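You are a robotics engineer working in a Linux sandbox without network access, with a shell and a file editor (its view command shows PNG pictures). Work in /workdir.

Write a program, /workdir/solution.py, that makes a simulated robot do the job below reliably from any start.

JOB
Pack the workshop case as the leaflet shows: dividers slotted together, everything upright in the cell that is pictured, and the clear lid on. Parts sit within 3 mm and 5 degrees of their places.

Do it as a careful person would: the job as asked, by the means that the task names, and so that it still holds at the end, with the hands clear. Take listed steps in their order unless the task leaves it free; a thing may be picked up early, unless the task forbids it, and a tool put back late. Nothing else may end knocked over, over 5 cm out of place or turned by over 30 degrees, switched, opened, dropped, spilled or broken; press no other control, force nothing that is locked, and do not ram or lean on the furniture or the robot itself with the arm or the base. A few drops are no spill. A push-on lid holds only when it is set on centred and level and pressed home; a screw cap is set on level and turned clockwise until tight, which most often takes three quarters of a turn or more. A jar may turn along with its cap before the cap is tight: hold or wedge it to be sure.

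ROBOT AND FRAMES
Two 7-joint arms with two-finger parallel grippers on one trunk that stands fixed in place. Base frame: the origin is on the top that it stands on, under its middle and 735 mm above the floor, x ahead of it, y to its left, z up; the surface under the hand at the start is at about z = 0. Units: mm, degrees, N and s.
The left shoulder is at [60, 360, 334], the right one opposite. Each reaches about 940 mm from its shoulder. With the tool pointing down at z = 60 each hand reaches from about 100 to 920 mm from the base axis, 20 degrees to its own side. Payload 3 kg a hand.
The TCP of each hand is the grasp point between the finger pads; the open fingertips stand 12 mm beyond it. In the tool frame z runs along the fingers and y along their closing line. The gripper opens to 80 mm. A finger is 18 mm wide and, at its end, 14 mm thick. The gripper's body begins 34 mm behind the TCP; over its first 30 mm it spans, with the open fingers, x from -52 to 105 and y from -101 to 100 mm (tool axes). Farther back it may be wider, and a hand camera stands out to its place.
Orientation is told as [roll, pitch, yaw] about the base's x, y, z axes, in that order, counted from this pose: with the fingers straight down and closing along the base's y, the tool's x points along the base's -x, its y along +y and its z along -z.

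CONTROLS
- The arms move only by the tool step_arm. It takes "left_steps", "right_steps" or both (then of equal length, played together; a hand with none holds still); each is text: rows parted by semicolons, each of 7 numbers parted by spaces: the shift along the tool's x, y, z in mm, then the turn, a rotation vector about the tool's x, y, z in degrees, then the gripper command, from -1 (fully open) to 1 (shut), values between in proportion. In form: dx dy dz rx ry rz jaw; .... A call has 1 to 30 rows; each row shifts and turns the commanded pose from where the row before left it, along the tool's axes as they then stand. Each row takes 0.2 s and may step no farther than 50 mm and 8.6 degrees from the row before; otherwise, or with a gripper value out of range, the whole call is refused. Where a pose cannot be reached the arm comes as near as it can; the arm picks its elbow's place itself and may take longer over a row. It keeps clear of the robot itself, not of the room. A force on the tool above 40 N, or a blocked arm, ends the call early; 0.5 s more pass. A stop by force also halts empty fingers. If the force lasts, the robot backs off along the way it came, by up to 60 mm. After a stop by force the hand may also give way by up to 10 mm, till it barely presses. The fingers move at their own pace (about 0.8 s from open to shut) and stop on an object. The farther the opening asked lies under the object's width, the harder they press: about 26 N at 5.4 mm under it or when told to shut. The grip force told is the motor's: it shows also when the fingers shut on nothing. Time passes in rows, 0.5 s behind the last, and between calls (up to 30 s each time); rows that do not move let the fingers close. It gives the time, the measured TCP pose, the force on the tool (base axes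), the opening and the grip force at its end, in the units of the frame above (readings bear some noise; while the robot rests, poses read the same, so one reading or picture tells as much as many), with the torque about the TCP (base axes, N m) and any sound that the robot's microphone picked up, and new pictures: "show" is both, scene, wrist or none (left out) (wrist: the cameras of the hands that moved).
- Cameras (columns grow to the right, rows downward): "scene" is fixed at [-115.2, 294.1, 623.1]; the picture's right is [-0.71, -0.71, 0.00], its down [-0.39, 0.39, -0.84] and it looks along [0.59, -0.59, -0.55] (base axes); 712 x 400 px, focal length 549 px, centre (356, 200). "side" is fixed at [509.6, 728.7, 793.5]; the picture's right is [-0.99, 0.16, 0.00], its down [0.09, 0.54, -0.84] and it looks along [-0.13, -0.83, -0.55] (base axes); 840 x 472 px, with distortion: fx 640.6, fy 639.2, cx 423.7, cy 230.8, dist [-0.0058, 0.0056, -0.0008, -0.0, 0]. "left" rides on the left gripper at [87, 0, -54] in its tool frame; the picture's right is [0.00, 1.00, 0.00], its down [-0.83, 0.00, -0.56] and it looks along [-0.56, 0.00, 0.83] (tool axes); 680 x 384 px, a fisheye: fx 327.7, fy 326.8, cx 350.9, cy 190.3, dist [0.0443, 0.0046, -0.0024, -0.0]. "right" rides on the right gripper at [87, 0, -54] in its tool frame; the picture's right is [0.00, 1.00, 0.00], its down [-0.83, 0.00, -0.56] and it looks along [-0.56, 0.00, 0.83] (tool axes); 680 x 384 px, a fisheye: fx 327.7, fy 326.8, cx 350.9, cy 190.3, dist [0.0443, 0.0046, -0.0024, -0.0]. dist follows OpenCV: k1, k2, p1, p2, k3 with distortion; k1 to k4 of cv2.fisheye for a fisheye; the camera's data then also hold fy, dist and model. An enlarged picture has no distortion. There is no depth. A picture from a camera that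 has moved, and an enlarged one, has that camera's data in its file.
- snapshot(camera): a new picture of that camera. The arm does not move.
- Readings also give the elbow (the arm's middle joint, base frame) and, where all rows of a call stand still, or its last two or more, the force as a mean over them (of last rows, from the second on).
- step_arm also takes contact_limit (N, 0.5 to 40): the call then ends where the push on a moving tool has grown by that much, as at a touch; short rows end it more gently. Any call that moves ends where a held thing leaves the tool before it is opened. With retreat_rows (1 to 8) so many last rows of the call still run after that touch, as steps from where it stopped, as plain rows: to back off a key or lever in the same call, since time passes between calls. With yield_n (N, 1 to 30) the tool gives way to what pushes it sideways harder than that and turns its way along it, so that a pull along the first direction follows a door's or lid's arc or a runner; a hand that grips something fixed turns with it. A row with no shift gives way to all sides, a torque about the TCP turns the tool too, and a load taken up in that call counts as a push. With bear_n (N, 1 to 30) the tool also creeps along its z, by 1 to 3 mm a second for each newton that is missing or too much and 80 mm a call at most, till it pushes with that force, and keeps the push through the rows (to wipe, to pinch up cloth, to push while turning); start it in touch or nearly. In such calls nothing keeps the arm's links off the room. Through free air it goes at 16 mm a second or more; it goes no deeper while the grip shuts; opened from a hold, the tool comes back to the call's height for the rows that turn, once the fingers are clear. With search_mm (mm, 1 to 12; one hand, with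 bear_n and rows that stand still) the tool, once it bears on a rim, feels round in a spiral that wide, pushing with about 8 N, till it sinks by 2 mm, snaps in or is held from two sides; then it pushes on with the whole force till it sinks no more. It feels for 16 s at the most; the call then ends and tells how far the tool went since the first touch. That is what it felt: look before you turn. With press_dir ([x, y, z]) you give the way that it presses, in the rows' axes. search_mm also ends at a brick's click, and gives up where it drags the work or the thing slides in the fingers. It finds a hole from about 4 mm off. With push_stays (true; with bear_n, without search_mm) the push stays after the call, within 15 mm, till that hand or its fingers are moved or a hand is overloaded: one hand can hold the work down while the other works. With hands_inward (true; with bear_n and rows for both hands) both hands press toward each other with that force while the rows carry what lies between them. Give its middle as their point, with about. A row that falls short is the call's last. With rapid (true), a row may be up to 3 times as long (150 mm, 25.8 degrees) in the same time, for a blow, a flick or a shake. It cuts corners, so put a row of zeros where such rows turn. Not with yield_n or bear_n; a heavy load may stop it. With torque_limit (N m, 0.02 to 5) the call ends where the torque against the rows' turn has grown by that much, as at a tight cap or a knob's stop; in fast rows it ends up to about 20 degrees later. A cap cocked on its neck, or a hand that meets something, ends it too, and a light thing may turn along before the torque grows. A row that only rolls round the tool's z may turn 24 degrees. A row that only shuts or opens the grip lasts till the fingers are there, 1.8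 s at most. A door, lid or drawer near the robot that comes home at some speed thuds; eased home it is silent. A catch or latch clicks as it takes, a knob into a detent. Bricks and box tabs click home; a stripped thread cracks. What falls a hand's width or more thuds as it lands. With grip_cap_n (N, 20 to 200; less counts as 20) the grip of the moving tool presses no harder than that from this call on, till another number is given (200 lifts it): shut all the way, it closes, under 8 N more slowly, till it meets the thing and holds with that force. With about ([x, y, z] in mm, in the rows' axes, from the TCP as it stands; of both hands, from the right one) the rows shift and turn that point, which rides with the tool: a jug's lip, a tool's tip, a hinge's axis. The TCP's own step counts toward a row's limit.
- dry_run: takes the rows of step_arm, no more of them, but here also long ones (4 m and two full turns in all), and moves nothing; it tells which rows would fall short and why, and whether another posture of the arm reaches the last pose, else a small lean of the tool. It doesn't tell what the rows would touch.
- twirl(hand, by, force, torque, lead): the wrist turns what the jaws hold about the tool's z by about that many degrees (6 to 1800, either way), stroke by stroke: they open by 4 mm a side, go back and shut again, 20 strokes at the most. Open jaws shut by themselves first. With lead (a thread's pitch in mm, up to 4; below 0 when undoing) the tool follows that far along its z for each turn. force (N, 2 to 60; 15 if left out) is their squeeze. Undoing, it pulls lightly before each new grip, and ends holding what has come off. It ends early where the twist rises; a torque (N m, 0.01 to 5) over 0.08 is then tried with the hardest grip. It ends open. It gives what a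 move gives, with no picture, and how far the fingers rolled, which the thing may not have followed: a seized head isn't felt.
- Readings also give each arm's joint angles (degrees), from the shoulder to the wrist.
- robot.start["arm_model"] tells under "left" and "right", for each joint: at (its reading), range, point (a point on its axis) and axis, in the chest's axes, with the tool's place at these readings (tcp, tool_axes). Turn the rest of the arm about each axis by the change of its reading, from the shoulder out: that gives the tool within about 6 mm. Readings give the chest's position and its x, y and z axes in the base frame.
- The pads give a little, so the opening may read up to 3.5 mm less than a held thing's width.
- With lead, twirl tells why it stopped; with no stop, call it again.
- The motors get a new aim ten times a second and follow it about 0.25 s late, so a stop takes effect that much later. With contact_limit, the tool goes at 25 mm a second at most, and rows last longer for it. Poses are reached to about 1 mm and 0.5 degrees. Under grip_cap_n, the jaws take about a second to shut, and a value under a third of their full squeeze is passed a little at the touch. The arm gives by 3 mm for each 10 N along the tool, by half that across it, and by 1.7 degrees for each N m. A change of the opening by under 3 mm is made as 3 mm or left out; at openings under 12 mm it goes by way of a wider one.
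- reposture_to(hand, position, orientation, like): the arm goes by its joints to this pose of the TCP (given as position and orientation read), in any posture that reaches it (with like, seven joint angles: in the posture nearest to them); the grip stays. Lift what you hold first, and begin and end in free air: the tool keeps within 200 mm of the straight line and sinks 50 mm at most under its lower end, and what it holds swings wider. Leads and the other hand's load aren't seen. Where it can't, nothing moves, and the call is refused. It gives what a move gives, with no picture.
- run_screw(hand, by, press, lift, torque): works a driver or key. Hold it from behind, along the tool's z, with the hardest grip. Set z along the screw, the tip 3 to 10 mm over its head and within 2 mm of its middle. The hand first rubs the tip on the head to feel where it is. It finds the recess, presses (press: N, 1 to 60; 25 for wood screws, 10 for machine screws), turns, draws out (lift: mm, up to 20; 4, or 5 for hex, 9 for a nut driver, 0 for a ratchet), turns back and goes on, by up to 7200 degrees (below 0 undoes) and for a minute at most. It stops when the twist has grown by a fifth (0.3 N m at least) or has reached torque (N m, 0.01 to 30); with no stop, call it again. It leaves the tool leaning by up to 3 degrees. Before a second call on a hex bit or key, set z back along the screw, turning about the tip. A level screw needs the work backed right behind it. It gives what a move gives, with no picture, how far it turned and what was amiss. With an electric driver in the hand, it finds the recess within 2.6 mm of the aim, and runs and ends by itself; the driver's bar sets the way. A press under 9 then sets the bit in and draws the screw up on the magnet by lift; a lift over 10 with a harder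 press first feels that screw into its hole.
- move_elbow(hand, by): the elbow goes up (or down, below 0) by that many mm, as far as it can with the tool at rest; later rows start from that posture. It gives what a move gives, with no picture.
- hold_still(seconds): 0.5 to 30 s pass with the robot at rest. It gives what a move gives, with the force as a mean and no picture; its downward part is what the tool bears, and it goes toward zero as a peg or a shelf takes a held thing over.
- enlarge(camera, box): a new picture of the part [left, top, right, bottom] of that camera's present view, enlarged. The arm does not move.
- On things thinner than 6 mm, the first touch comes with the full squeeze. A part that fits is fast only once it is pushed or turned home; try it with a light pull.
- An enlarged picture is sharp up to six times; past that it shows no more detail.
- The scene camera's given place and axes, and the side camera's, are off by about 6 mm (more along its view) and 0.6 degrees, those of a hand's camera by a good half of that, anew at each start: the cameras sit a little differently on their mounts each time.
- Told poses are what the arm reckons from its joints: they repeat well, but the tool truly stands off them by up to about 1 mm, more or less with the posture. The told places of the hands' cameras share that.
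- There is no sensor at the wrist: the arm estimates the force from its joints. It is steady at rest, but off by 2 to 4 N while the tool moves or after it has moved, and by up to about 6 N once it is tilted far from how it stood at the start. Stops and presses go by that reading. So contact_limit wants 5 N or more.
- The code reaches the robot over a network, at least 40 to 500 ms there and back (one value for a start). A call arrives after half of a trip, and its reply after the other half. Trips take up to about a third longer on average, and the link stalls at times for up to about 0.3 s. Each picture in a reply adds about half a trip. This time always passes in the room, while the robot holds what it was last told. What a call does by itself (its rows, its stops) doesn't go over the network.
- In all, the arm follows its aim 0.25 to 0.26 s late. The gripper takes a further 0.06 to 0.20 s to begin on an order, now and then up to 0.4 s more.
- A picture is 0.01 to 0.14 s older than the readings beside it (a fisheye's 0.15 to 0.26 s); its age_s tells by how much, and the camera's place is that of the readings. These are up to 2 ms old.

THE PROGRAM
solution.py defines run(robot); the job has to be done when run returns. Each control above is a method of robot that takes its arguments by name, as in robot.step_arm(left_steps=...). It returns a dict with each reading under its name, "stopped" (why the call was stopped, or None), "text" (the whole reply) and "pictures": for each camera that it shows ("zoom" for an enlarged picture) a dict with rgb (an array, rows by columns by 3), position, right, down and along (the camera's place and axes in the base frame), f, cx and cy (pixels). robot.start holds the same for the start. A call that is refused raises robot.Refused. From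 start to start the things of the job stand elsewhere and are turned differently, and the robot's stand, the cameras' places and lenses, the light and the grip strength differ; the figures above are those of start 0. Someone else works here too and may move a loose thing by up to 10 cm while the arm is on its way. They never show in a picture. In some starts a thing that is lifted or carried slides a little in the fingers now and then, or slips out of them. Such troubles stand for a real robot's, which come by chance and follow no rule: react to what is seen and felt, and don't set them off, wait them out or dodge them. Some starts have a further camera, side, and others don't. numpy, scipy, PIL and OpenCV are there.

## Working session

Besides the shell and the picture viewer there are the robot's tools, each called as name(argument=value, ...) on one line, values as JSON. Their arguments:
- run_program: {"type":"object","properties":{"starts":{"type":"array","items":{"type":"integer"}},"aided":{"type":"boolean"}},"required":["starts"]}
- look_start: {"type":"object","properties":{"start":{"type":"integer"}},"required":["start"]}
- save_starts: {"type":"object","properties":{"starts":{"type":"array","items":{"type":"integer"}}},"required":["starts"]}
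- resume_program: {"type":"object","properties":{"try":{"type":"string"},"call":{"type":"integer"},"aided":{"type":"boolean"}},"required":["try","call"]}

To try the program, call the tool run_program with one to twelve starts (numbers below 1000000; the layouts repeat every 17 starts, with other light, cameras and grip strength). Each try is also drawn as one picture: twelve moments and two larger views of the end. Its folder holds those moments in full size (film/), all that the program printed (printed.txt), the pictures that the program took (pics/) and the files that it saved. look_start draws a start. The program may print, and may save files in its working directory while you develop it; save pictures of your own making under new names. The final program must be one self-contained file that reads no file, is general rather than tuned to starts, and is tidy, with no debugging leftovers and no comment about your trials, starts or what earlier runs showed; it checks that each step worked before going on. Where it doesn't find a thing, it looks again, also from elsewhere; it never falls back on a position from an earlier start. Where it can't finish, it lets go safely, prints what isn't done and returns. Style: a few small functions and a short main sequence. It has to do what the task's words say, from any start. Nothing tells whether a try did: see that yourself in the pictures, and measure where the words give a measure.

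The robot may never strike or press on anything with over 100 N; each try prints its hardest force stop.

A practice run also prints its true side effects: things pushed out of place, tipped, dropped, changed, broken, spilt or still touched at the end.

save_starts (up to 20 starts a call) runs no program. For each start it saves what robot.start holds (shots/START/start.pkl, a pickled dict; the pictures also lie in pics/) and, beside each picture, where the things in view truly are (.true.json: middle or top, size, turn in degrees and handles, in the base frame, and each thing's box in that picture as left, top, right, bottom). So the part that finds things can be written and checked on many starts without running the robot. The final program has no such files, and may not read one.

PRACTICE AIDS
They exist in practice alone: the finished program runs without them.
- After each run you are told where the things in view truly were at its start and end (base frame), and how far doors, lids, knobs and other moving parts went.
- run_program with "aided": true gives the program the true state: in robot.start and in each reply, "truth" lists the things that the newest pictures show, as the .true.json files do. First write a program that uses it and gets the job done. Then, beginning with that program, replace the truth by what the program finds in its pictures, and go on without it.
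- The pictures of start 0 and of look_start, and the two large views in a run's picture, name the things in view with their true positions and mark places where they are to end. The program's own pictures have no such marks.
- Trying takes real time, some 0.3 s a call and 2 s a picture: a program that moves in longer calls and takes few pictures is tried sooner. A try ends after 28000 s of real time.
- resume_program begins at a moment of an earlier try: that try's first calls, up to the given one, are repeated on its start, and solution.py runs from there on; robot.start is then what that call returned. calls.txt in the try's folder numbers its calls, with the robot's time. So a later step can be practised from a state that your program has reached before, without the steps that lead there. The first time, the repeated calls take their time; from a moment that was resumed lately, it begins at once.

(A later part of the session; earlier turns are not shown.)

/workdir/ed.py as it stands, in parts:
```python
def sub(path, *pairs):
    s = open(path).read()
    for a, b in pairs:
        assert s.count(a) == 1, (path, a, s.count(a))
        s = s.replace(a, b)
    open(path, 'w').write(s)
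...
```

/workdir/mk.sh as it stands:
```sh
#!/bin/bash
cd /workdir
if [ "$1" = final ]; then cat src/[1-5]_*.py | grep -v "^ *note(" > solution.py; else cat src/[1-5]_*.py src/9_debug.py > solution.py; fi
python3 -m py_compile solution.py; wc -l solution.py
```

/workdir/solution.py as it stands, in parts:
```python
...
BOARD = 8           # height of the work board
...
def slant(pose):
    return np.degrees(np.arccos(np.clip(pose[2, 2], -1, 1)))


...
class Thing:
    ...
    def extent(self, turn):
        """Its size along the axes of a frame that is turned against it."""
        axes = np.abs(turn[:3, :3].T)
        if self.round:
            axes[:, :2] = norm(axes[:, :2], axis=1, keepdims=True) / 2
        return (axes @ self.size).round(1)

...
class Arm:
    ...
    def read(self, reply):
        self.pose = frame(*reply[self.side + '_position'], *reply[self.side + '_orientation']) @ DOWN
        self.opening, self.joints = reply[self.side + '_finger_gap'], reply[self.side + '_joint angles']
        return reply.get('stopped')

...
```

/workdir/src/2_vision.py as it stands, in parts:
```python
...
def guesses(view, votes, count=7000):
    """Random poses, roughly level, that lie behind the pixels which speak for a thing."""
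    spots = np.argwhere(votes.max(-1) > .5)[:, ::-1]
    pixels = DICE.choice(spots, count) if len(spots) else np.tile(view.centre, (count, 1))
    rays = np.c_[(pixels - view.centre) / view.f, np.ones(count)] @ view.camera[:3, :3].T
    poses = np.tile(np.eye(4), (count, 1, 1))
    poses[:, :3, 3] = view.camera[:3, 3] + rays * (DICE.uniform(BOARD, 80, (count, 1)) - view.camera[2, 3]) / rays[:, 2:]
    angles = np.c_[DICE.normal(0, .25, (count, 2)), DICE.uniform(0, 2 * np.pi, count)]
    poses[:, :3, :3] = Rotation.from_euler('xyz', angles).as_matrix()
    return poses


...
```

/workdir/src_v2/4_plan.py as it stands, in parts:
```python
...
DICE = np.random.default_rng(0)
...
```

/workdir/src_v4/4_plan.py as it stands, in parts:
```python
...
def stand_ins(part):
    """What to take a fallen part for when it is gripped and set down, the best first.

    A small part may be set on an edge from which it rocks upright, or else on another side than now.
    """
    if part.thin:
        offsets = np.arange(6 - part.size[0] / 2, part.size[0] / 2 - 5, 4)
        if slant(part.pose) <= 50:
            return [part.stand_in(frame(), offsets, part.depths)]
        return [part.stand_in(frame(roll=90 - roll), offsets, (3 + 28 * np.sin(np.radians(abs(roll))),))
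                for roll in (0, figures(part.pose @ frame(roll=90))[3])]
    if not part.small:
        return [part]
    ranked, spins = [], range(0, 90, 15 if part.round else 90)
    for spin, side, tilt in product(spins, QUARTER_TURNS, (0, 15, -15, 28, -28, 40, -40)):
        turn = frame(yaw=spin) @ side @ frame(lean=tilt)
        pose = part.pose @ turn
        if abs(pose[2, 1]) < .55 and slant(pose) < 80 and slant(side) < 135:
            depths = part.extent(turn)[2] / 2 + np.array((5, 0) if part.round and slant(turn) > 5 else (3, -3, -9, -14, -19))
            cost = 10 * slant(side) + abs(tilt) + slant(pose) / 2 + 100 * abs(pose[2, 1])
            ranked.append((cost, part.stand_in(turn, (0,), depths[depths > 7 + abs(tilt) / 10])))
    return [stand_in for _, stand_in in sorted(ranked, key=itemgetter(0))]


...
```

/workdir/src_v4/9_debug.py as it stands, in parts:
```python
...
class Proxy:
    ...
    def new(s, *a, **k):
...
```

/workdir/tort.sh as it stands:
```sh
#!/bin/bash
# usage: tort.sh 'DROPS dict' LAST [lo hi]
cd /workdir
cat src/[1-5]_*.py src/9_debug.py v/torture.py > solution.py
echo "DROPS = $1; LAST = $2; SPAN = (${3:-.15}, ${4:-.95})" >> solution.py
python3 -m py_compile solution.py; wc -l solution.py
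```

```bash
cd /workdir && ls shots | tr '\n' ' '; ls shots/0 shots/0/pics; ./mk.sh final; awk 'length > 120 {print FILENAME": "FNR": "length}' src/[1-5]*.py; python3 -m pyflakes solution.py 2>&1 | head; cat ed.py; cat la.sh; cat lq.sh
```

```text
0 1 10 11 12 13 14 15 16 2 3 4 5 6 7 8 9 shots/0:
pics
start.pkl

shots/0/pics:
000_left.json
000_left.png
000_left.true.json
000_right.json
000_right.png
000_right.true.json
000_scene.json
000_scene.png
000_scene.true.json
000_side.json
000_side.png
000_side.true.json
1407 solution.py
src/2_vision.py: 192: 121
src/4_plan.py: 88: 125
python3.13: No module named pyflakes
def sub(path, *pairs):
    s = open(path).read()
    for a, b in pairs:
        assert s.count(a) == 1, (path, a, s.count(a))
        s = s.replace(a, b)
    open(path, 'w').write(s)
def cut(path, start, end, new):
    s = open(path).read(); assert s.count(start) == 1, (start, s.count(start))
    a = s.index(start); b = s.index(end, a)
    open(path, 'w').write(s[:a] + new + s[b:])
#!/bin/bash
# la.sh run: actions only
./lq.sh $1 200 | grep -v "note rim\|note sunk\|^survey\|note result\|^track\|^rescue\|heard: \|^calib\|on purpose\|^END" | awk '/note hunt/ {h++; if (h==2) print; next} {print; h=0}' | sed -E 's/ note hunt//; s/\[call ([0-9]+) t [0-9]+\]/@\1/; s/ twist 0//; s/\.([0-9])[0-9]/.\1/g' | cut -c1-${2:-135}
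#!/bin/bash
# lq.sh run: log without fits
grep -v "^   fit\|!stop.*changed by as much\|^     \|note mount\|!elbow" runs/$1/log.txt | sed -E 's/ +/ /g; s/\[ /[/g' | cut -c1-${2:-170}
```

```bash
cd /workdir && python3 - <<'EOF'
from PIL import Image
import json, glob
ims=[]
for s in (0,1,2,3,4,5,7,12):
    im=Image.open(f'shots/{s}/pics/000_scene.png').convert('RGB')
    ims.append(im.crop((250,20,712,260)))
W,H=ims[0].size
m=Image.new('RGB',(W*3,H*3))
for i,im in enumerate(ims): m.paste(im,((i%3)*W,(i//3)*H))
m.save('v/a.png'); print(m.size)
EOF
```

```text
(1386, 720)
```

View /workdir/v/a.png

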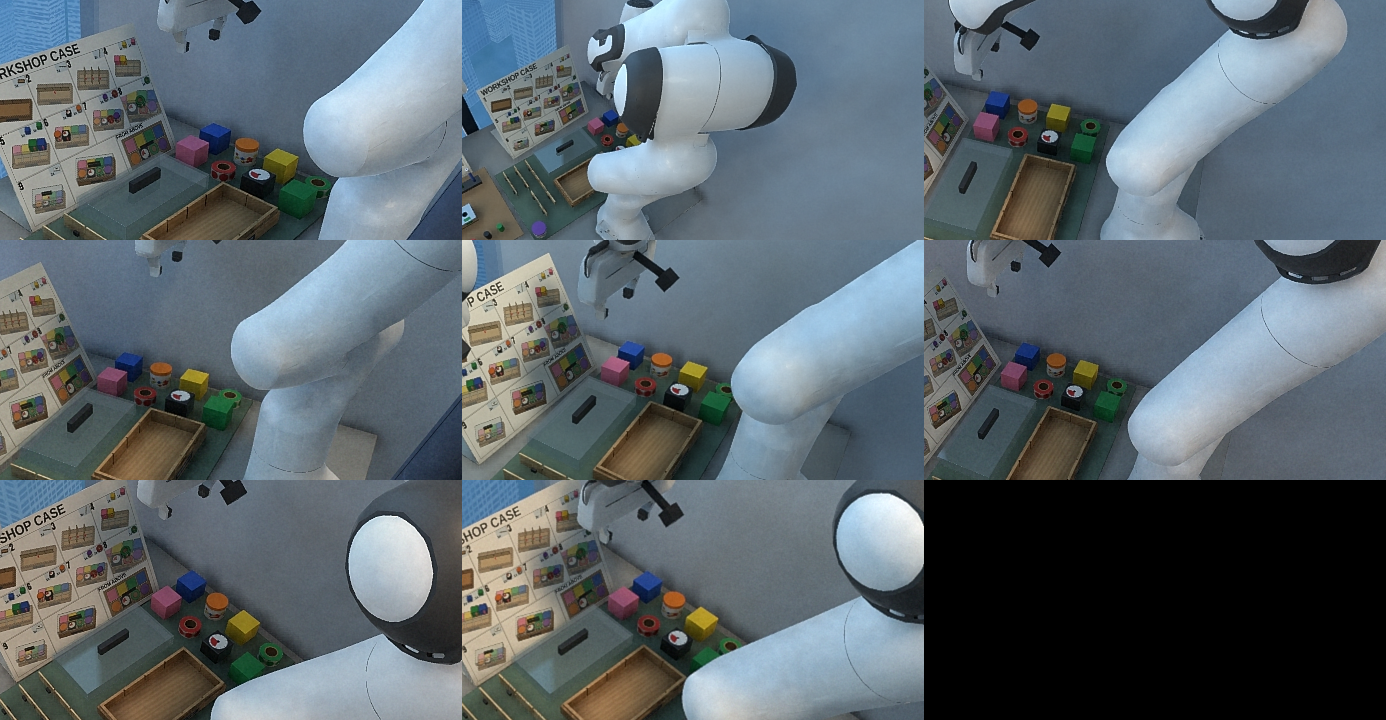

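```bash
cd /workdir && cat > v/e6.py <<'EOF'
import sys; sys.path.insert(0, '/workdir')
from ed import *
sub('src/2_vision.py',
("""    poses[:, :3, 3] = view.camera[:3, 3] + rays * (DICE.uniform(BOARD, 80, (count, 1)) - view.camera[2, 3]) / rays[:, 2:]
""", """    heights = DICE.uniform(BOARD, 80, (count, 1))
    poses[:, :3, 3] = view.camera[:3, 3] + rays * (heights - view.camera[2, 3]) / rays[:, 2:]
"""))
sub('src/4_plan.py',
("""            depths = part.extent(turn)[2] / 2 + np.array((5, 0) if part.round and slant(turn) > 5 else (3, -3, -9, -14, -19))
""", """            past_middle = (5, 0) if part.round and slant(turn) > 5 else (3, -3, -9, -14, -19)
            depths = part.extent(turn)[2] / 2 + np.array(past_middle)
"""))
EOF
python3 v/e6.py && ./mk.sh final && cat > v/unused.py <<'EOF'
import ast, re, sys
s = open('/workdir/solution.py').read(); t = ast.parse(s)
names = set()
for n in ast.walk(t):
    if isinstance(n, (ast.FunctionDef, ast.ClassDef)): names.add(n.name)
    elif isinstance(n, ast.Name) and isinstance(n.ctx, ast.Store): names.add(n.id)
    elif isinstance(n, ast.Attribute) and isinstance(n.ctx, ast.Store): names.add(n.attr)
    elif isinstance(n, ast.arg): names.add(n.arg)
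    elif isinstance(n, ast.alias): names.add(n.asname or n.name)
for n in sorted(names):
    if len(re.findall(r'\b' + re.escape(n) + r'\b', s)) < 2: print('once:', n)
for f in ast.walk(t):
    if isinstance(f, ast.FunctionDef):
        st = {n.id for n in ast.walk(f) if isinstance(n, ast.Name) and isinstance(n.ctx, ast.Store)} | {a.arg for a in f.args.args}
        ld = {n.id for n in ast.walk(f) if isinstance(n, ast.Name) and isinstance(n.ctx, ast.Load)}
        if st - ld - {'_', 'self'}: print(f.name, 'unused', st - ld - {'_', 'self'})
        if f.end_lineno - f.lineno > 26: print(f.name, 'long', f.end_lineno - f.lineno + 1)
EOF
python3 v/unused.py; grep -n "note(" solution.py
```

```text
1409 solution.py
plan_grip long 32
put_in long 31
```

run_program(starts=[300,301,306,307], aided=false)

```text
start 300: the program ran to its end; ended at 621 s after 451 calls; force stops 0; side effects: none; picture: runs/042_start300/film.png
truly, at the start (base frame, mm): workshop case middle [307.0, -370.0, 25.0], turned -90.0 degrees; long divider middle [402.0, -205.0, 22.0], turned 0.0 degrees; short divider middle [457.0, -155.0, 22.0], turned 0.0 degrees; short divider middle [457.0, -105.0, 22.0], turned 0.0 degrees; short divider middle [322.0, -155.0, 22.0], turned 0.0 degrees; pink note cube middle [492.0, -550.0, 31.0], turned -90.0 degrees; yellow note cube middle [327.0, -632.0, 31.0], turned -90.0 degrees; green note cube middle [242.0, -550.0, 31.0], turned -90.0 degrees; blue note cube middle [492.0, -632.0, 31.0], turned -90.0 degrees; pin tub middle [409.0, -632.0, 31.0], turned -90.0 degrees; timer middle [327.0, -550.0, 28.0], turned -90.0 degrees; magnet tub middle [232.0, -102.0, 31.0], turned -90.0 degrees; red sticker roll middle [409.0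, -550.0, 19.0], turned -90.0 degrees; green sticker roll middle [242.0, -632.0, 19.0], turned -90.0 degrees; clear lid middle [467.0, -370.0, 37.0], turned -90.0 degrees; blue ink cartridge middle [487.0, 15.0, 60.0], turned -90.0 degrees
truly, at the end (base frame, mm): workshop case middle [304.0, -371.0, 25.0], turned -90.0 degrees; long divider middle [304.0, -371.0, 28.0], turned -90.0 degrees; short divider middle [305.0, -371.0, 28.0], turned 0.0 degrees; short divider middle [305.0, -427.0, 28.0], turned 0.0 degrees; short divider middle [305.0, -314.0, 28.0], turned 0.0 degrees; pink note cube middle [332.0, -287.0, 37.0], turned -90.0 degrees; yellow note cube middle [332.0, -342.0, 37.0], turned -90.0 degrees; green note cube middle [332.0, -400.0, 37.0], turned -90.0 degrees; blue note cube middle [331.0, -455.0, 37.0], turned 0.0 degrees; pin tub middle [276.0, -287.0, 37.0], turned -165.0 degrees; timer middle [277.0, -343.0, 34.0], turned -90.0 degrees; magnet tub middle [276.0, -455.0, 37.0], turned -88.0 degrees; red sticker roll middle [275.0, -398.0, 25.0], turned -90.0 degrees; green sticker roll middle [277.0, -399.0, 47.0], turned -124.0 degrees; clear lid middle [304.0, -371.0, 63.0], turned -90.0 degrees; red barrel middle [487.0, 265.0, 55.0], turned -90.0 degrees
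the blue cube is not where it was looked for
The case is packed and its lid is on.

start 301: the program ran to its end; ended at 646 s after 465 calls; force stops 0; side effects: none; picture: runs/042_start301/film.png
truly, at the start (base frame, mm): workshop case middle [307.0, -370.0, 25.0], turned -90.0 degrees; long divider middle [402.0, -205.0, 22.0], turned 0.0 degrees; short divider middle [457.0, -155.0, 22.0], turned 0.0 degrees; short divider middle [457.0, -105.0, 22.0], turned 0.0 degrees; short divider middle [322.0, -155.0, 22.0], turned 0.0 degrees; pink note cube middle [492.0, -550.0, 31.0], turned -90.0 degrees; yellow note cube middle [327.0, -632.0, 31.0], turned -90.0 degrees; green note cube middle [242.0, -550.0, 31.0], turned -90.0 degrees; blue note cube middle [492.0, -632.0, 31.0], turned -90.0 degrees; pin tub middle [409.0, -632.0, 31.0], turned -90.0 degrees; timer middle [327.0, -550.0, 28.0], turned -90.0 degrees; magnet tub middle [232.0, -102.0, 31.0], turned -90.0 degrees; red sticker roll middle [409.0, -550.0, 19.0], turned -90.0 degrees; green sticker roll middle [242.0, -632.0, 19.0], turned -90.0 degrees; clear lid middle [467.0, -370.0, 37.0], turned -90.0 degrees; blue ink cartridge middle [487.0, 15.0, 60.0], turned -90.0 degrees
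truly, at the end (base frame, mm): workshop case middle [305.0, -370.0, 25.0], turned -90.0 degrees; long divider middle [306.0, -370.0, 28.0], turned -90.0 degrees; short divider middle [306.0, -314.0, 28.0], turned 0.0 degrees; short divider middle [306.0, -426.0, 28.0], turned 0.0 degrees; short divider middle [305.0, -370.0, 28.0], turned 0.0 degrees; pink note cube middle [333.0, -287.0, 37.0], turned -90.0 degrees; yellow note cube middle [335.0, -342.0, 37.0], turned -90.0 degrees; green note cube middle [334.0, -398.0, 37.0], turned -90.0 degrees; blue note cube middle [333.0, -454.0, 37.0], turned -1.0 degrees; pin tub middle [277.0, -286.0, 37.0], turned -104.0 degrees; timer middle [277.0, -342.0, 34.0], turned -89.0 degrees; magnet tub middle [277.0, -454.0, 37.0], turned -88.0 degrees; red sticker roll middle [277.0, -399.0, 25.0], turned -91.0 degrees; green sticker roll middle [277.0, -398.0, 47.0], turned -117.0 degrees; clear lid middle [306.0, -370.0, 63.0], turned -90.0 degrees; red barrel middle [487.0, 265.0, 55.0], turned -90.0 degrees
the pin tub is not where it was looked for
The case is packed and its lid is on.

start 306: the program ran to its end; ended at 766 s after 454 calls; force stops 0; side effects: none; picture: runs/042_start306/film.png
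truly, at the start (base frame, mm): workshop case middle [307.0, -370.0, 25.0], turned -90.0 degrees; long divider middle [402.0, -205.0, 22.0], turned 0.0 degrees; short divider middle [457.0, -155.0, 22.0], turned 0.0 degrees; short divider middle [457.0, -105.0, 22.0], turned 0.0 degrees; short divider middle [322.0, -155.0, 22.0], turned 0.0 degrees; pink note cube middle [492.0, -550.0, 31.0], turned -90.0 degrees; yellow note cube middle [327.0, -632.0, 31.0], turned -90.0 degrees; green note cube middle [242.0, -550.0, 31.0], turned -90.0 degrees; blue note cube middle [492.0, -632.0, 31.0], turned -90.0 degrees; pin tub middle [409.0, -632.0, 31.0], turned -90.0 degrees; timer middle [327.0, -550.0, 28.0], turned -90.0 degrees; magnet tub middle [232.0, -102.0, 31.0], turned -90.0 degrees; red sticker roll middle [409.0, -550.0, 19.0], turned -90.0 degrees; green sticker roll middle [242.0, -632.0, 19.0], turned -90.0 degrees; clear lid middle [467.0, -370.0, 37.0], turned -90.0 degrees; blue ink cartridge middle [487.0, 15.0, 60.0], turned -90.0 degrees
truly, at the end (base frame, mm): workshop case middle [305.0, -372.0, 25.0], turned -90.0 degrees; long divider middle [305.0, -372.0, 28.0], turned -90.0 degrees; short divider middle [305.0, -427.0, 28.0], turned 0.0 degrees; short divider middle [305.0, -371.0, 28.0], turned 0.0 degrees; short divider middle [306.0, -315.0, 28.0], turned 0.0 degrees; pink note cube middle [334.0, -287.0, 37.0], turned -91.0 degrees; yellow note cube middle [334.0, -342.0, 37.0], turned -90.0 degrees; green note cube middle [333.0, -399.0, 37.0], turned -91.0 degrees; blue note cube middle [332.0, -456.0, 37.0], turned 0.0 degrees; pin tub middle [278.0, -287.0, 37.0], turned -136.0 degrees; timer middle [277.0, -343.0, 34.0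], turned -91.0 degrees; magnet tub middle [276.0, -457.0, 37.0], turned -92.0 degrees; red sticker roll middle [277.0, -400.0, 25.0], turned -91.0 degrees; green sticker roll middle [277.0, -399.0, 47.0], turned -124.0 degrees; clear lid middle [305.0, -371.0, 63.0], turned -90.0 degrees; red barrel middle [487.0, 265.0, 55.0], turned -90.0 degrees
The case is packed and its lid is on.

start 307: the program ran to its end; ended at 749 s after 514 calls; force stops 0; side effects: none; picture: runs/042_start307/film.png
truly, at the start (base frame, mm): workshop case middle [250.0, -363.0, 25.0], turned -89.0 degrees; long divider middle [343.0, -197.0, 22.0], turned 1.0 degrees; short divider middle [397.0, -146.0, 22.0], turned 1.0 degrees; short divider middle [396.0, -96.0, 22.0], turned 1.0 degrees; short divider middle [262.0, -148.0, 22.0], turned 1.0 degrees; pink note cube middle [437.0, -541.0, 31.0], turned -89.0 degrees; yellow note cube middle [273.0, -625.0, 31.0], turned -89.0 degrees; green note cube middle [187.0, -544.0, 31.0], turned -89.0 degrees; blue note cube middle [438.0, -623.0, 31.0], turned -89.0 degrees; pin tub middle [355.0, -624.0, 31.0], turned -89.0 degrees; timer middle [272.0, -543.0, 28.0], turned -89.0 degrees; magnet tub middle [171.0, -96.0, 31.0], turned -89.0 degrees; red sticker roll middle [354.0, -542.0, 19.0], turned -89.0 degrees; green sticker roll middle [188.0, -626.0, 19.0], turned -89.0 degrees; clear lid middle [410.0, -361.0, 37.0], turned -89.0 degrees; blue ink cartridge middle [487.0, 15.0, 60.0], turned -90.0 degrees
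truly, at the end (base frame, mm): workshop case middle [271.0, -362.0, 25.0], turned -90.0 degrees; long divider middle [271.0, -362.0, 28.0], turned -90.0 degrees; short divider middle [270.0, -306.0, 28.0], turned 0.0 degrees; short divider middle [272.0, -418.0, 28.0], turned 0.0 degrees; short divider middle [271.0, -362.0, 28.0], turned 0.0 degrees; pink note cube middle [299.0, -278.0, 37.0], turned -90.0 degrees; yellow note cube middle [299.0, -335.0, 37.0], turned -180.0 degrees; green note cube middle [299.0, -389.0, 37.0], turned -90.0 degrees; blue note cube middle [299.0, -446.0, 37.0], turned 91.0 degrees; pin tub middle [243.0, -278.0, 37.0], turned -124.0 degrees; timer middle [243.0, -333.0, 34.0], turned -90.0 degrees; magnet tub middle [243.0, -446.0, 37.0], turned -95.0 degrees; red sticker roll middle [243.0, -391.0, 25.0], turned -91.0 degrees; green sticker roll middle [245.0, -389.0, 47.0], turned -87.0 degrees; clear lid middle [271.0, -362.0, 63.0], turned -90.0 degrees; red barrel middle [487.0, 265.0, 55.0], turned -90.0 degrees
the timer is not where it was looked for
The case is packed and its lid is on.
```

View /workdir/runs/042_start307/film.png

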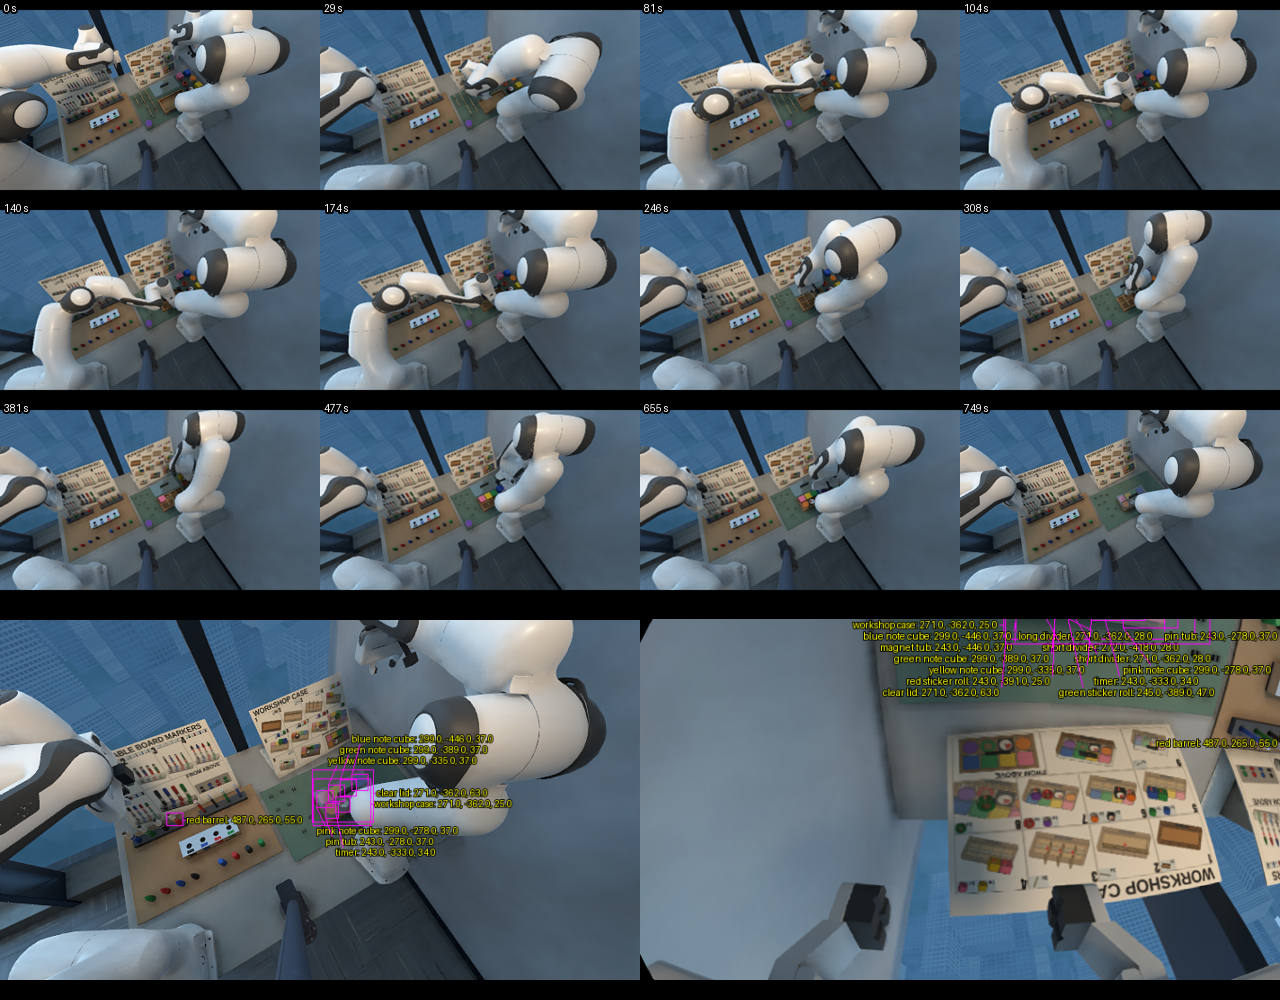

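```bash
cd /workdir && cp solution.py v/final_042.py && ./tort.sh '{i:1 for i in (10,12,13)}' 14
```

```text
1539 solution.py
```

run_program(starts=[6,7,1,3,5,9], aided=true)

```text
start 6: the program ran to its end; ended at 876 s after 571 calls; force stops 0; side effects: none; picture: runs/043_start6/film.png
truly, at the start (base frame, mm): workshop case middle [307.0, -370.0, 25.0], turned -90.0 degrees; long divider middle [402.0, -205.0, 22.0], turned 0.0 degrees; short divider middle [457.0, -155.0, 22.0], turned 0.0 degrees; short divider middle [457.0, -105.0, 22.0], turned 0.0 degrees; short divider middle [322.0, -155.0, 22.0], turned 0.0 degrees; pink note cube middle [492.0, -550.0, 31.0], turned -90.0 degrees; yellow note cube middle [327.0, -632.0, 31.0], turned -90.0 degrees; green note cube middle [242.0, -550.0, 31.0], turned -90.0 degrees; blue note cube middle [492.0, -632.0, 31.0], turned -90.0 degrees; pin tub middle [409.0, -632.0, 31.0], turned -90.0 degrees; timer middle [327.0, -550.0, 28.0], turned -90.0 degrees; magnet tub middle [232.0, -102.0, 31.0], turned -90.0 degrees; red sticker roll middle [409.0, -550.0, 19.0], turned -90.0 degrees; green sticker roll middle [242.0, -632.0, 19.0], turned -90.0 degrees; clear lid middle [467.0, -370.0, 37.0], turned -90.0 degrees; blue ink cartridge middle [487.0, 15.0, 60.0], turned -90.0 degrees
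truly, at the end (base frame, mm): workshop case middle [305.0, -371.0, 25.0], turned -90.0 degrees; long divider middle [305.0, -371.0, 28.0], turned -90.0 degrees; short divider middle [305.0, -371.0, 28.0], turned -1.0 degrees; short divider middle [305.0, -427.0, 28.0], turned 0.0 degrees; short divider middle [306.0, -315.0, 28.0], turned 0.0 degrees; pink note cube middle [333.0, -287.0, 37.0], turned -91.0 degrees; yellow note cube middle [334.0, -343.0, 37.0], turned -91.0 degrees; green note cube middle [333.0, -400.0, 37.0], turned -91.0 degrees; blue note cube middle [331.0, -456.0, 37.0], turned 0.0 degrees; pin tub middle [279.0, -286.0, 37.0], turned -150.0 degrees; timer middle [278.0, -342.0, 34.0], turned -90.0 degrees; magnet tub middle [276.0, -455.0, 37.0], turned -87.0 degrees; red sticker roll middle [278.0, -398.0, 25.0], turned -88.0 degrees; green sticker roll middle [275.0, -399.0, 47.0], turned -124.0 degrees; clear lid middle [305.0, -371.0, 63.0], turned -90.0 degrees; red barrel middle [487.0, 265.0, 55.0], turned -90.0 degrees
dropped on purpose
dropped on purpose
dropped on purpose
The case is packed and its lid is on.

start 7: the program ran to its end; ended at 1331 s after 682 calls; force stops 0; side effects: none; picture: runs/043_start7/film.png
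truly, at the start (base frame, mm): workshop case middle [307.0, -370.0, 25.0], turned -90.0 degrees; long divider middle [402.0, -205.0, 22.0], turned 0.0 degrees; short divider middle [457.0, -155.0, 22.0], turned 0.0 degrees; short divider middle [457.0, -105.0, 22.0], turned 0.0 degrees; short divider middle [322.0, -155.0, 22.0], turned 0.0 degrees; pink note cube middle [492.0, -550.0, 31.0], turned -90.0 degrees; yellow note cube middle [327.0, -632.0, 31.0], turned -90.0 degrees; green note cube middle [242.0, -550.0, 31.0], turned -90.0 degrees; blue note cube middle [492.0, -632.0, 31.0], turned -90.0 degrees; pin tub middle [409.0, -632.0, 31.0], turned -90.0 degrees; timer middle [327.0, -550.0, 28.0], turned -90.0 degrees; magnet tub middle [232.0, -102.0, 31.0], turned -90.0 degrees; red sticker roll middle [409.0, -550.0, 19.0], turned -90.0 degrees; green sticker roll middle [242.0, -632.0, 19.0], turned -90.0 degrees; clear lid middle [467.0, -370.0, 37.0], turned -90.0 degrees; blue ink cartridge middle [487.0, 15.0, 60.0], turned -90.0 degrees
truly, at the end (base frame, mm): workshop case middle [324.0, -336.0, 25.0], turned -98.0 degrees; long divider middle [325.0, -336.0, 28.0], turned -98.0 degrees; short divider middle [332.0, -280.0, 28.0], turned -8.0 degrees; short divider middle [317.0, -392.0, 28.0], turned -8.0 degrees; short divider middle [325.0, -336.0, 28.0], turned -8.0 degrees; pink note cube middle [363.0, -257.0, 37.0], turned -97.0 degrees; yellow note cube middle [356.0, -312.0, 37.0], turned -98.0 degrees; green note cube middle [349.0, -368.0, 37.0], turned -98.0 degrees; blue note cube middle [340.0, -424.0, 37.0], turned -8.0 degrees; pin tub middle [307.0, -251.0, 37.0], turned -144.0 degrees; timer middle [300.0, -304.0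, 34.0], turned -98.0 degrees; magnet tub middle [232.0, -102.0, 31.0], turned -90.0 degrees; red sticker roll middle [297.0, -346.0, 38.0], turned 172.0 degrees; green sticker roll middle [242.0, -632.0, 19.0], turned -90.0 degrees; clear lid middle [467.0, -370.0, 37.0], turned -90.0 degrees; red barrel middle [487.0, 265.0, 55.0], turned -90.0 degrees
dropped on purpose
the red roll is not where it was looked for
the red roll is not where it was looked for
the red roll is not where it was looked for
the red roll is not where it was looked for
Not packed: red roll, magnet tub, green roll, lid

start 1: the program ran to its end; ended at 1127 s after 582 calls; force stops 0; side effects: none; picture: runs/043_start1/film.png
truly, at the start (base frame, mm): workshop case middle [250.0, -363.0, 25.0], turned -89.0 degrees; long divider middle [343.0, -197.0, 22.0], turned 1.0 degrees; short divider middle [397.0, -146.0, 22.0], turned 1.0 degrees; short divider middle [396.0, -96.0, 22.0], turned 1.0 degrees; short divider middle [262.0, -148.0, 22.0], turned 1.0 degrees; pink note cube middle [437.0, -541.0, 31.0], turned -89.0 degrees; yellow note cube middle [273.0, -625.0, 31.0], turned -89.0 degrees; green note cube middle [187.0, -544.0, 31.0], turned -89.0 degrees; blue note cube middle [438.0, -623.0, 31.0], turned -89.0 degrees; pin tub middle [355.0, -624.0, 31.0], turned -89.0 degrees; timer middle [272.0, -543.0, 28.0], turned -89.0 degrees; magnet tub middle [171.0, -96.0, 31.0], turned -89.0 degrees; red sticker roll middle [354.0, -542.0, 19.0], turned -89.0 degrees; green sticker roll middle [188.0, -626.0, 19.0], turned -89.0 degrees; clear lid middle [410.0, -361.0, 37.0], turned -89.0 degrees; blue ink cartridge middle [487.0, 15.0, 60.0], turned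 -90.0 degrees
truly, at the end (base frame, mm): workshop case middle [279.0, -360.0, 25.0], turned -89.0 degrees; long divider middle [280.0, -360.0, 28.0], turned -89.0 degrees; short divider middle [279.0, -304.0, 28.0], turned 1.0 degrees; short divider middle [281.0, -416.0, 28.0], turned 1.0 degrees; short divider middle [280.0, -360.0, 28.0], turned 1.0 degrees; pink note cube middle [306.0, -276.0, 37.0], turned -89.0 degrees; yellow note cube middle [308.0, -332.0, 37.0], turned -179.0 degrees; green note cube middle [308.0, -388.0, 37.0], turned -89.0 degrees; blue note cube middle [310.0, -443.0, 37.0], turned 91.0 degrees; pin tub middle [249.0, -276.0, 37.0], turned -113.0 degrees; timer middle [250.0, -333.0, 34.0], turned -89.0 degrees; magnet tub middle [172.0, -96.0, 31.0], turned -89.0 degrees; red sticker roll middle [255.0, -375.0, 38.0], turned -179.0 degrees; green sticker roll middle [188.0, -626.0, 19.0], turned -89.0 degrees; clear lid middle [410.0, -361.0, 37.0], turned -89.0 degrees; red barrel middle [487.0, 265.0, 55.0], turned -90.0 degrees
dropped on purpose
the red roll is not where it was looked for
the red roll is not where it was looked for
the red roll is not where it was looked for
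the red roll is not where it was looked for
Not packed: red roll, magnet tub, green roll, lid

start 3: the program ran to its end; ended at 908 s after 613 calls; force stops 0; side effects: none; picture: runs/043_start3/film.png
truly, at the start (base frame, mm): workshop case middle [298.0, -374.0, 25.0], turned -88.0 degrees; long divider middle [389.0, -207.0, 22.0], turned 2.0 degrees; short divider middle [442.0, -155.0, 22.0], turned 2.0 degrees; short divider middle [441.0, -105.0, 22.0], turned 2.0 degrees; short divider middle [307.0, -159.0, 22.0], turned 2.0 degrees; pink note cube middle [488.0, -549.0, 31.0], turned -88.0 degrees; yellow note cube middle [326.0, -636.0, 31.0], turned -88.0 degrees; green note cube middle [238.0, -556.0, 31.0], turned -88.0 degrees; blue note cube middle [490.0, -631.0, 31.0], turned -88.0 degrees; pin tub middle [407.0, -633.0, 31.0], turned -88.0 degrees; timer middle [323.0, -554.0, 28.0], turned -88.0 degrees; magnet tub middle [216.0, -109.0, 31.0], turned -88.0 degrees; red sticker roll middle [405.0, -551.0, 19.0], turned -88.0 degrees; green sticker roll middle [241.0, -638.0, 19.0], turned -88.0 degrees; clear lid middle [458.0, -370.0, 37.0], turned -88.0 degrees; blue ink cartridge middle [487.0, 15.0, 60.0], turned -90.0 degrees
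truly, at the end (base frame, mm): workshop case middle [297.0, -376.0, 25.0], turned -89.0 degrees; long divider middle [297.0, -376.0, 28.0], turned -89.0 degrees; short divider middle [298.0, -432.0, 28.0], turned 1.0 degrees; short divider middle [298.0, -375.0, 28.0], turned 1.0 degrees; short divider middle [297.0, -319.0, 28.0], turned 1.0 degrees; pink note cube middle [324.0, -291.0, 37.0], turned -89.0 degrees; yellow note cube middle [325.0, -347.0, 37.0], turned -179.0 degrees; green note cube middle [325.0, -403.0, 37.0], turned -89.0 degrees; blue note cube middle [327.0, -460.0, 37.0], turned 91.0 degrees; pin tub middle [268.0, -292.0, 37.0], turned -117.0 degrees; timer middle [268.0, -349.0, 34.0], turned -89.0 degrees; magnet tub middle [272.0, -462.0, 37.0], turned -86.0 degrees; red sticker roll middle [270.0, -405.0, 25.0], turned 116.0 degrees; green sticker roll middle [270.0, -404.0, 47.0], turned -44.0 degrees; clear lid middle [298.0, -376.0, 63.0], turned -89.0 degrees; red barrel middle [487.0, 265.0, 55.0], turned -90.0 degrees
dropped on purpose
dropped on purpose
dropped on purpose
The case is packed and its lid is on.

start 5: the program ran to its end; ended at 1287 s after 756 calls; force stops 0; side effects: none; picture: runs/043_start5/film.png
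truly, at the start (base frame, mm): workshop case middle [290.0, -375.0, 25.0], turned -89.0 degrees; long divider middle [382.0, -208.0, 22.0], turned 1.0 degrees; short divider middle [436.0, -157.0, 22.0], turned 1.0 degrees; short divider middle [435.0, -107.0, 22.0], turned 1.0 degrees; short divider middle [301.0, -159.0, 22.0], turned 1.0 degrees; pink note cube middle [478.0, -551.0, 31.0], turned -89.0 degrees; yellow note cube middle [314.0, -636.0, 31.0], turned -89.0 degrees; green note cube middle [228.0, -556.0, 31.0], turned -89.0 degrees; blue note cube middle [479.0, -633.0, 31.0], turned -89.0 degrees; pin tub middle [396.0, -635.0, 31.0], turned -89.0 degrees; timer middle [313.0, -554.0, 28.0], turned -89.0 degrees; magnet tub middle [210.0, -108.0, 31.0], turned -89.0 degrees; red sticker roll middle [395.0, -553.0, 19.0], turned -89.0 degrees; green sticker roll middle [229.0, -638.0, 19.0], turned -89.0 degrees; clear lid middle [450.0, -372.0, 37.0], turned -89.0 degrees; blue ink cartridge middle [487.0, 15.0, 60.0], turned -90.0 degrees
truly, at the end (base frame, mm): workshop case middle [289.0, -374.0, 25.0], turned -89.0 degrees; long divider middle [289.0, -374.0, 28.0], turned -89.0 degrees; short divider middle [288.0, -317.0, 28.0], turned 1.0 degrees; short divider middle [290.0, -429.0, 28.0], turned 1.0 degrees; short divider middle [288.0, -373.0, 28.0], turned 1.0 degrees; pink note cube middle [314.0, -290.0, 37.0], turned -89.0 degrees; yellow note cube middle [316.0, -345.0, 37.0], turned -179.0 degrees; green note cube middle [317.0, -401.0, 37.0], turned -89.0 degrees; blue note cube middle [319.0, -456.0, 37.0], turned 91.0 degrees; pin tub middle [259.0, -291.0, 37.0], turned -132.0 degrees; timer middle [260.0, -346.0,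 34.0], turned -89.0 degrees; magnet tub middle [262.0, -458.0, 37.0], turned -92.0 degrees; red sticker roll middle [261.0, -402.0, 25.0], turned 43.0 degrees; green sticker roll middle [261.0, -403.0, 47.0], turned -61.0 degrees; clear lid middle [289.0, -373.0, 63.0], turned -89.0 degrees; red barrel middle [487.0, 265.0, 55.0], turned -90.0 degrees
the timer is not where it was looked for
dropped on purpose
dropped on purpose
dropped on purpose
the lid has been moved
The case is packed and its lid is on.

start 9: the program ran to its end; ended at 1192 s after 752 calls; force stops 0; side effects: none; picture: runs/043_start9/film.png
truly, at the start (base frame, mm): workshop case middle [307.0, -370.0, 25.0], turned -90.0 degrees; long divider middle [402.0, -205.0, 22.0], turned 0.0 degrees; short divider middle [457.0, -155.0, 22.0], turned 0.0 degrees; short divider middle [457.0, -105.0, 22.0], turned 0.0 degrees; short divider middle [322.0, -155.0, 22.0], turned 0.0 degrees; pink note cube middle [492.0, -550.0, 31.0], turned -90.0 degrees; yellow note cube middle [327.0, -632.0, 31.0], turned -90.0 degrees; green note cube middle [242.0, -550.0, 31.0], turned -90.0 degrees; blue note cube middle [492.0, -632.0, 31.0], turned -90.0 degrees; pin tub middle [409.0, -632.0, 31.0], turned -90.0 degrees; timer middle [327.0, -550.0, 28.0], turned -90.0 degrees; magnet tub middle [232.0, -102.0, 31.0], turned -90.0 degrees; red sticker roll middle [409.0, -550.0, 19.0], turned -90.0 degrees; green sticker roll middle [242.0, -632.0, 19.0], turned -90.0 degrees; clear lid middle [467.0, -370.0, 37.0], turned -90.0 degrees; blue ink cartridge middle [487.0, 15.0, 60.0], turned -90.0 degrees
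truly, at the end (base frame, mm): workshop case middle [305.0, -369.0, 25.0], turned -91.0 degrees; long divider middle [305.0, -369.0, 28.0], turned -91.0 degrees; short divider middle [305.0, -369.0, 28.0], turned -1.0 degrees; short divider middle [304.0, -425.0, 28.0], turned -1.0 degrees; short divider middle [305.0, -313.0, 28.0], turned -1.0 degrees; pink note cube middle [334.0, -286.0, 37.0], turned -91.0 degrees; yellow note cube middle [332.0, -341.0, 37.0], turned -92.0 degrees; green note cube middle [331.0, -398.0, 37.0], turned -91.0 degrees; blue note cube middle [330.0, -454.0, 37.0], turned -1.0 degrees; pin tub middle [280.0, -285.0, 37.0], turned -110.0 degrees; timer middle [278.0, -340.0, 34.0], turned -91.0 degrees; magnet tub middle [275.0, -452.0, 37.0], turned -88.0 degrees; red sticker roll middle [277.0, -396.0, 25.0], turned -84.0 degrees; green sticker roll middle [277.0, -397.0, 47.0], turned -90.0 degrees; clear lid middle [305.0, -369.0, 63.0], turned -91.0 degrees; red barrel middle [487.0, 265.0, 55.0], turned -90.0 degrees
something is in the way of the pin tub
dropped on purpose
dropped on purpose
dropped on purpose
the case is not where it was looked for
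the case is not where it was looked for
The case is packed and its lid is on.
```

```bash
cd /workdir; for r in 7 1; do echo == $r; ./la.sh 043_start$r 150 | awk '/DROP/{f=1} f' | head -50; done
```

```text
== 7
DROP red roll 7 10 10
 red roll [269.9 -386.2 39.4 89.8 -17.7 -145.9] 0.4 True TRUE [276.0, -395.0] top 72.0 yaw -145.0 tilt 90
nudge @386 red roll
 red roll [284.2 -399.5 40.0 88.3 18.2 30.4] 0.4 True TRUE [279.0, -390.0] top 72.0 yaw -151.0 tilt 91
nudge @412 red roll
 red roll [285.7 -390.8 40.5 84.9 -7.2 29.6] 0.4 True TRUE [281.0, -381.0] top 73.0 yaw -159.0 tilt 94
nudge @438 red roll
 red roll [283.2 -376.0 41.3 48.2 80.9 -15.4] 0.4 True TRUE [279.0, -366.0] top 73.0 yaw -166.0 tilt 95
nudge @464 red roll
 red roll [285.4 -377.2 40.5 87.3 -44.2 29.3] 0.4 True TRUE [281.0, -368.0] top 73.0 yaw -156.0 tilt 91
nudge @490 red roll
 red roll [285.6 -373.8 40.4 38.3 81.6 -24.8] 0.4 True TRUE [281.0, -364.0] top 73.0 yaw -165.0 tilt 95
nudge @516 red roll
 red roll [295.2 -364.0 38.8 -82.0 -83.5 -165.6] 0.4 True TRUE [291.0, -354.0] top 68.0 yaw -158.0 tilt 90
nudge @542 red roll
 TROUBLE call 556 the red roll is not where it was looked for
 red roll [287.8 -355.5 38.7 71.0 -88. 10.8] 0.3 True TRUE [290.0, -344.0] top 68.0 yaw 172.0 tilt 90
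nudge @588 red roll
 TROUBLE call 602 the red roll is not where it was looked for
 red roll [293.7 -355.3 38.4 89.0 -78.4 -4.3] 0.3 True TRUE [295.0, -344.0] top 68.0 yaw 174.0 tilt 90
nudge @634 red roll
 TROUBLE call 648 the red roll is not where it was looked for
 TROUBLE call 668 the red roll is not where it was looked for
GAVE UP red roll
== 1
DROP red roll 6 9 10
 red roll [245.8 -399.0 38.7 82.4 -77.5 9.3] 0.3 True TRUE [246.0, -387.0] top 68.0 yaw -179.0 tilt 90
nudge @414 red roll
 red roll [253.2 -396.2 40.0 86.2 55.6 0. ] 0.3 True TRUE [253.0, -384.0] top 70.0 yaw -179.0 tilt 90
nudge @442 red roll
 red roll [253.1 -389.8 38.6 -89.9 -83.6 177.5] 0.3 True TRUE [254.0, -377.0] top 68.0 yaw 177.0 tilt 90
nudge @468 red roll
 TROUBLE call 482 the red roll is not where it was looked for
 TROUBLE call 502 the red roll is not where it was looked for
 TROUBLE call 522 the red roll is not where it was looked for
 red roll [254.4 -388.5 39.2 88.6 -7.2 4.1] 0.3 True TRUE [254.0, -376.0] top 68.0 yaw -178.0 tilt 90
nudge @554 red roll
 TROUBLE call 568 the red roll is not where it was looked for
GAVE UP red roll
```

```bash
cd /workdir && for r in 9 5; do echo == $r; ./la.sh 043_start$r 150 | grep -B6 -A6 "in the way" | head -30;  ./la.sh 043_start$r 150 | awk '/DROP lid/{f=1} f' | head -50; done
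```

```text
== 9
 note left [0.0 -0.5 29.3 -0.1 -0.1 -0.1] 16.1447009297082
 note left [0.0 -0.2 29.5 -0.1 0.4 0.0] 16.55036684829367
 note left [0.1 -0.2 29.6 -0.2 0.0 0.0] 16.55036684829367
 note left [0.7 0.1 14.1 0.2 -0.0 -0.0] 14.46553789488428
PACKED blue cube
pick @312 pin tub right yaw 90 lean 32 off [0. 0. 0.9] gap 62
 TROUBLE call 319 something is in the way of the pin tub
pick @330 pin tub right yaw 45 lean 20 off [0. 0. 0.3] gap 62
put_in @339 right pin tub gap 48.1 yaw 29 drop 0.0
 note left [1.6 -0.3 -0.3 0.0 -0.1 -0.0] 0.0
PACKED pin tub
pick @357 timer right yaw -0 lean 24 off [0. 0. 2.6] gap 62
put_in @366 right timer gap 49.5 yaw -1 drop 17.9
DROP lid 6 8 9
 lid [296.9 -362.2 97.0 0. 0. 88.2] 0.4 True TRUE [295.0, -366.0] top 106.0 yaw -91.0 tilt 4
pick @645 lid left yaw -272 lean 20 off [0. 0. -3.6] gap 26
set_down @653 left lid gap 14.0
 lid [447.5 -369.5 65. 0. 0. 88.8] 0.7 True TRUE [449.0, -370.0] top 65.0 yaw -91.0 tilt 0
pick @681 lid left yaw -271 lean 20 off [0. 0. -3.6] gap 26
put_in @691 left lid gap 13.9 yaw -271 drop 0.0
 TROUBLE call 697 the case is not where it was looked for
put_in @710 left lid gap 13.9 yaw -271 drop 0.0
 TROUBLE call 717 the case is not where it was looked for
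put_in @729 left lid gap 13.9 yaw -271 drop 0.0
 note left [-0.5 -0.3 -0.3 -0.1 0.1 -0.1] 0.0
PACKED lid
== 5
DROP lid 4 7 9
 lid [386.2 -370.1 86.4 -24.4 0.0 -88.5] 0.8 True TRUE [374.0, -371.0] top 113.0 yaw -89.0 tilt 24
pick @667 lid left yaw -269 lean 20 off [0. 0. -3.6] gap 26
set_down @676 left lid gap 14.0
 lid [425.8 -371.0 65. 0. 0. 92.2] 0.7 True TRUE [428.0, -373.0] top 65.0 yaw -89.0 tilt 0
pick @705 lid left yaw -268 lean 16 off [0. 0. -3.9] gap 26
 TROUBLE call 710 the lid has been moved
pick @723 lid left yaw -269 lean 20 off [0. 0. -3.6] gap 26
put_in @733 left lid gap 14.0 yaw -269 drop 0.0
 note left [0.1 -0.2 -0.5 0.0 0.0 -0.0] 0.0
PACKED lid
```

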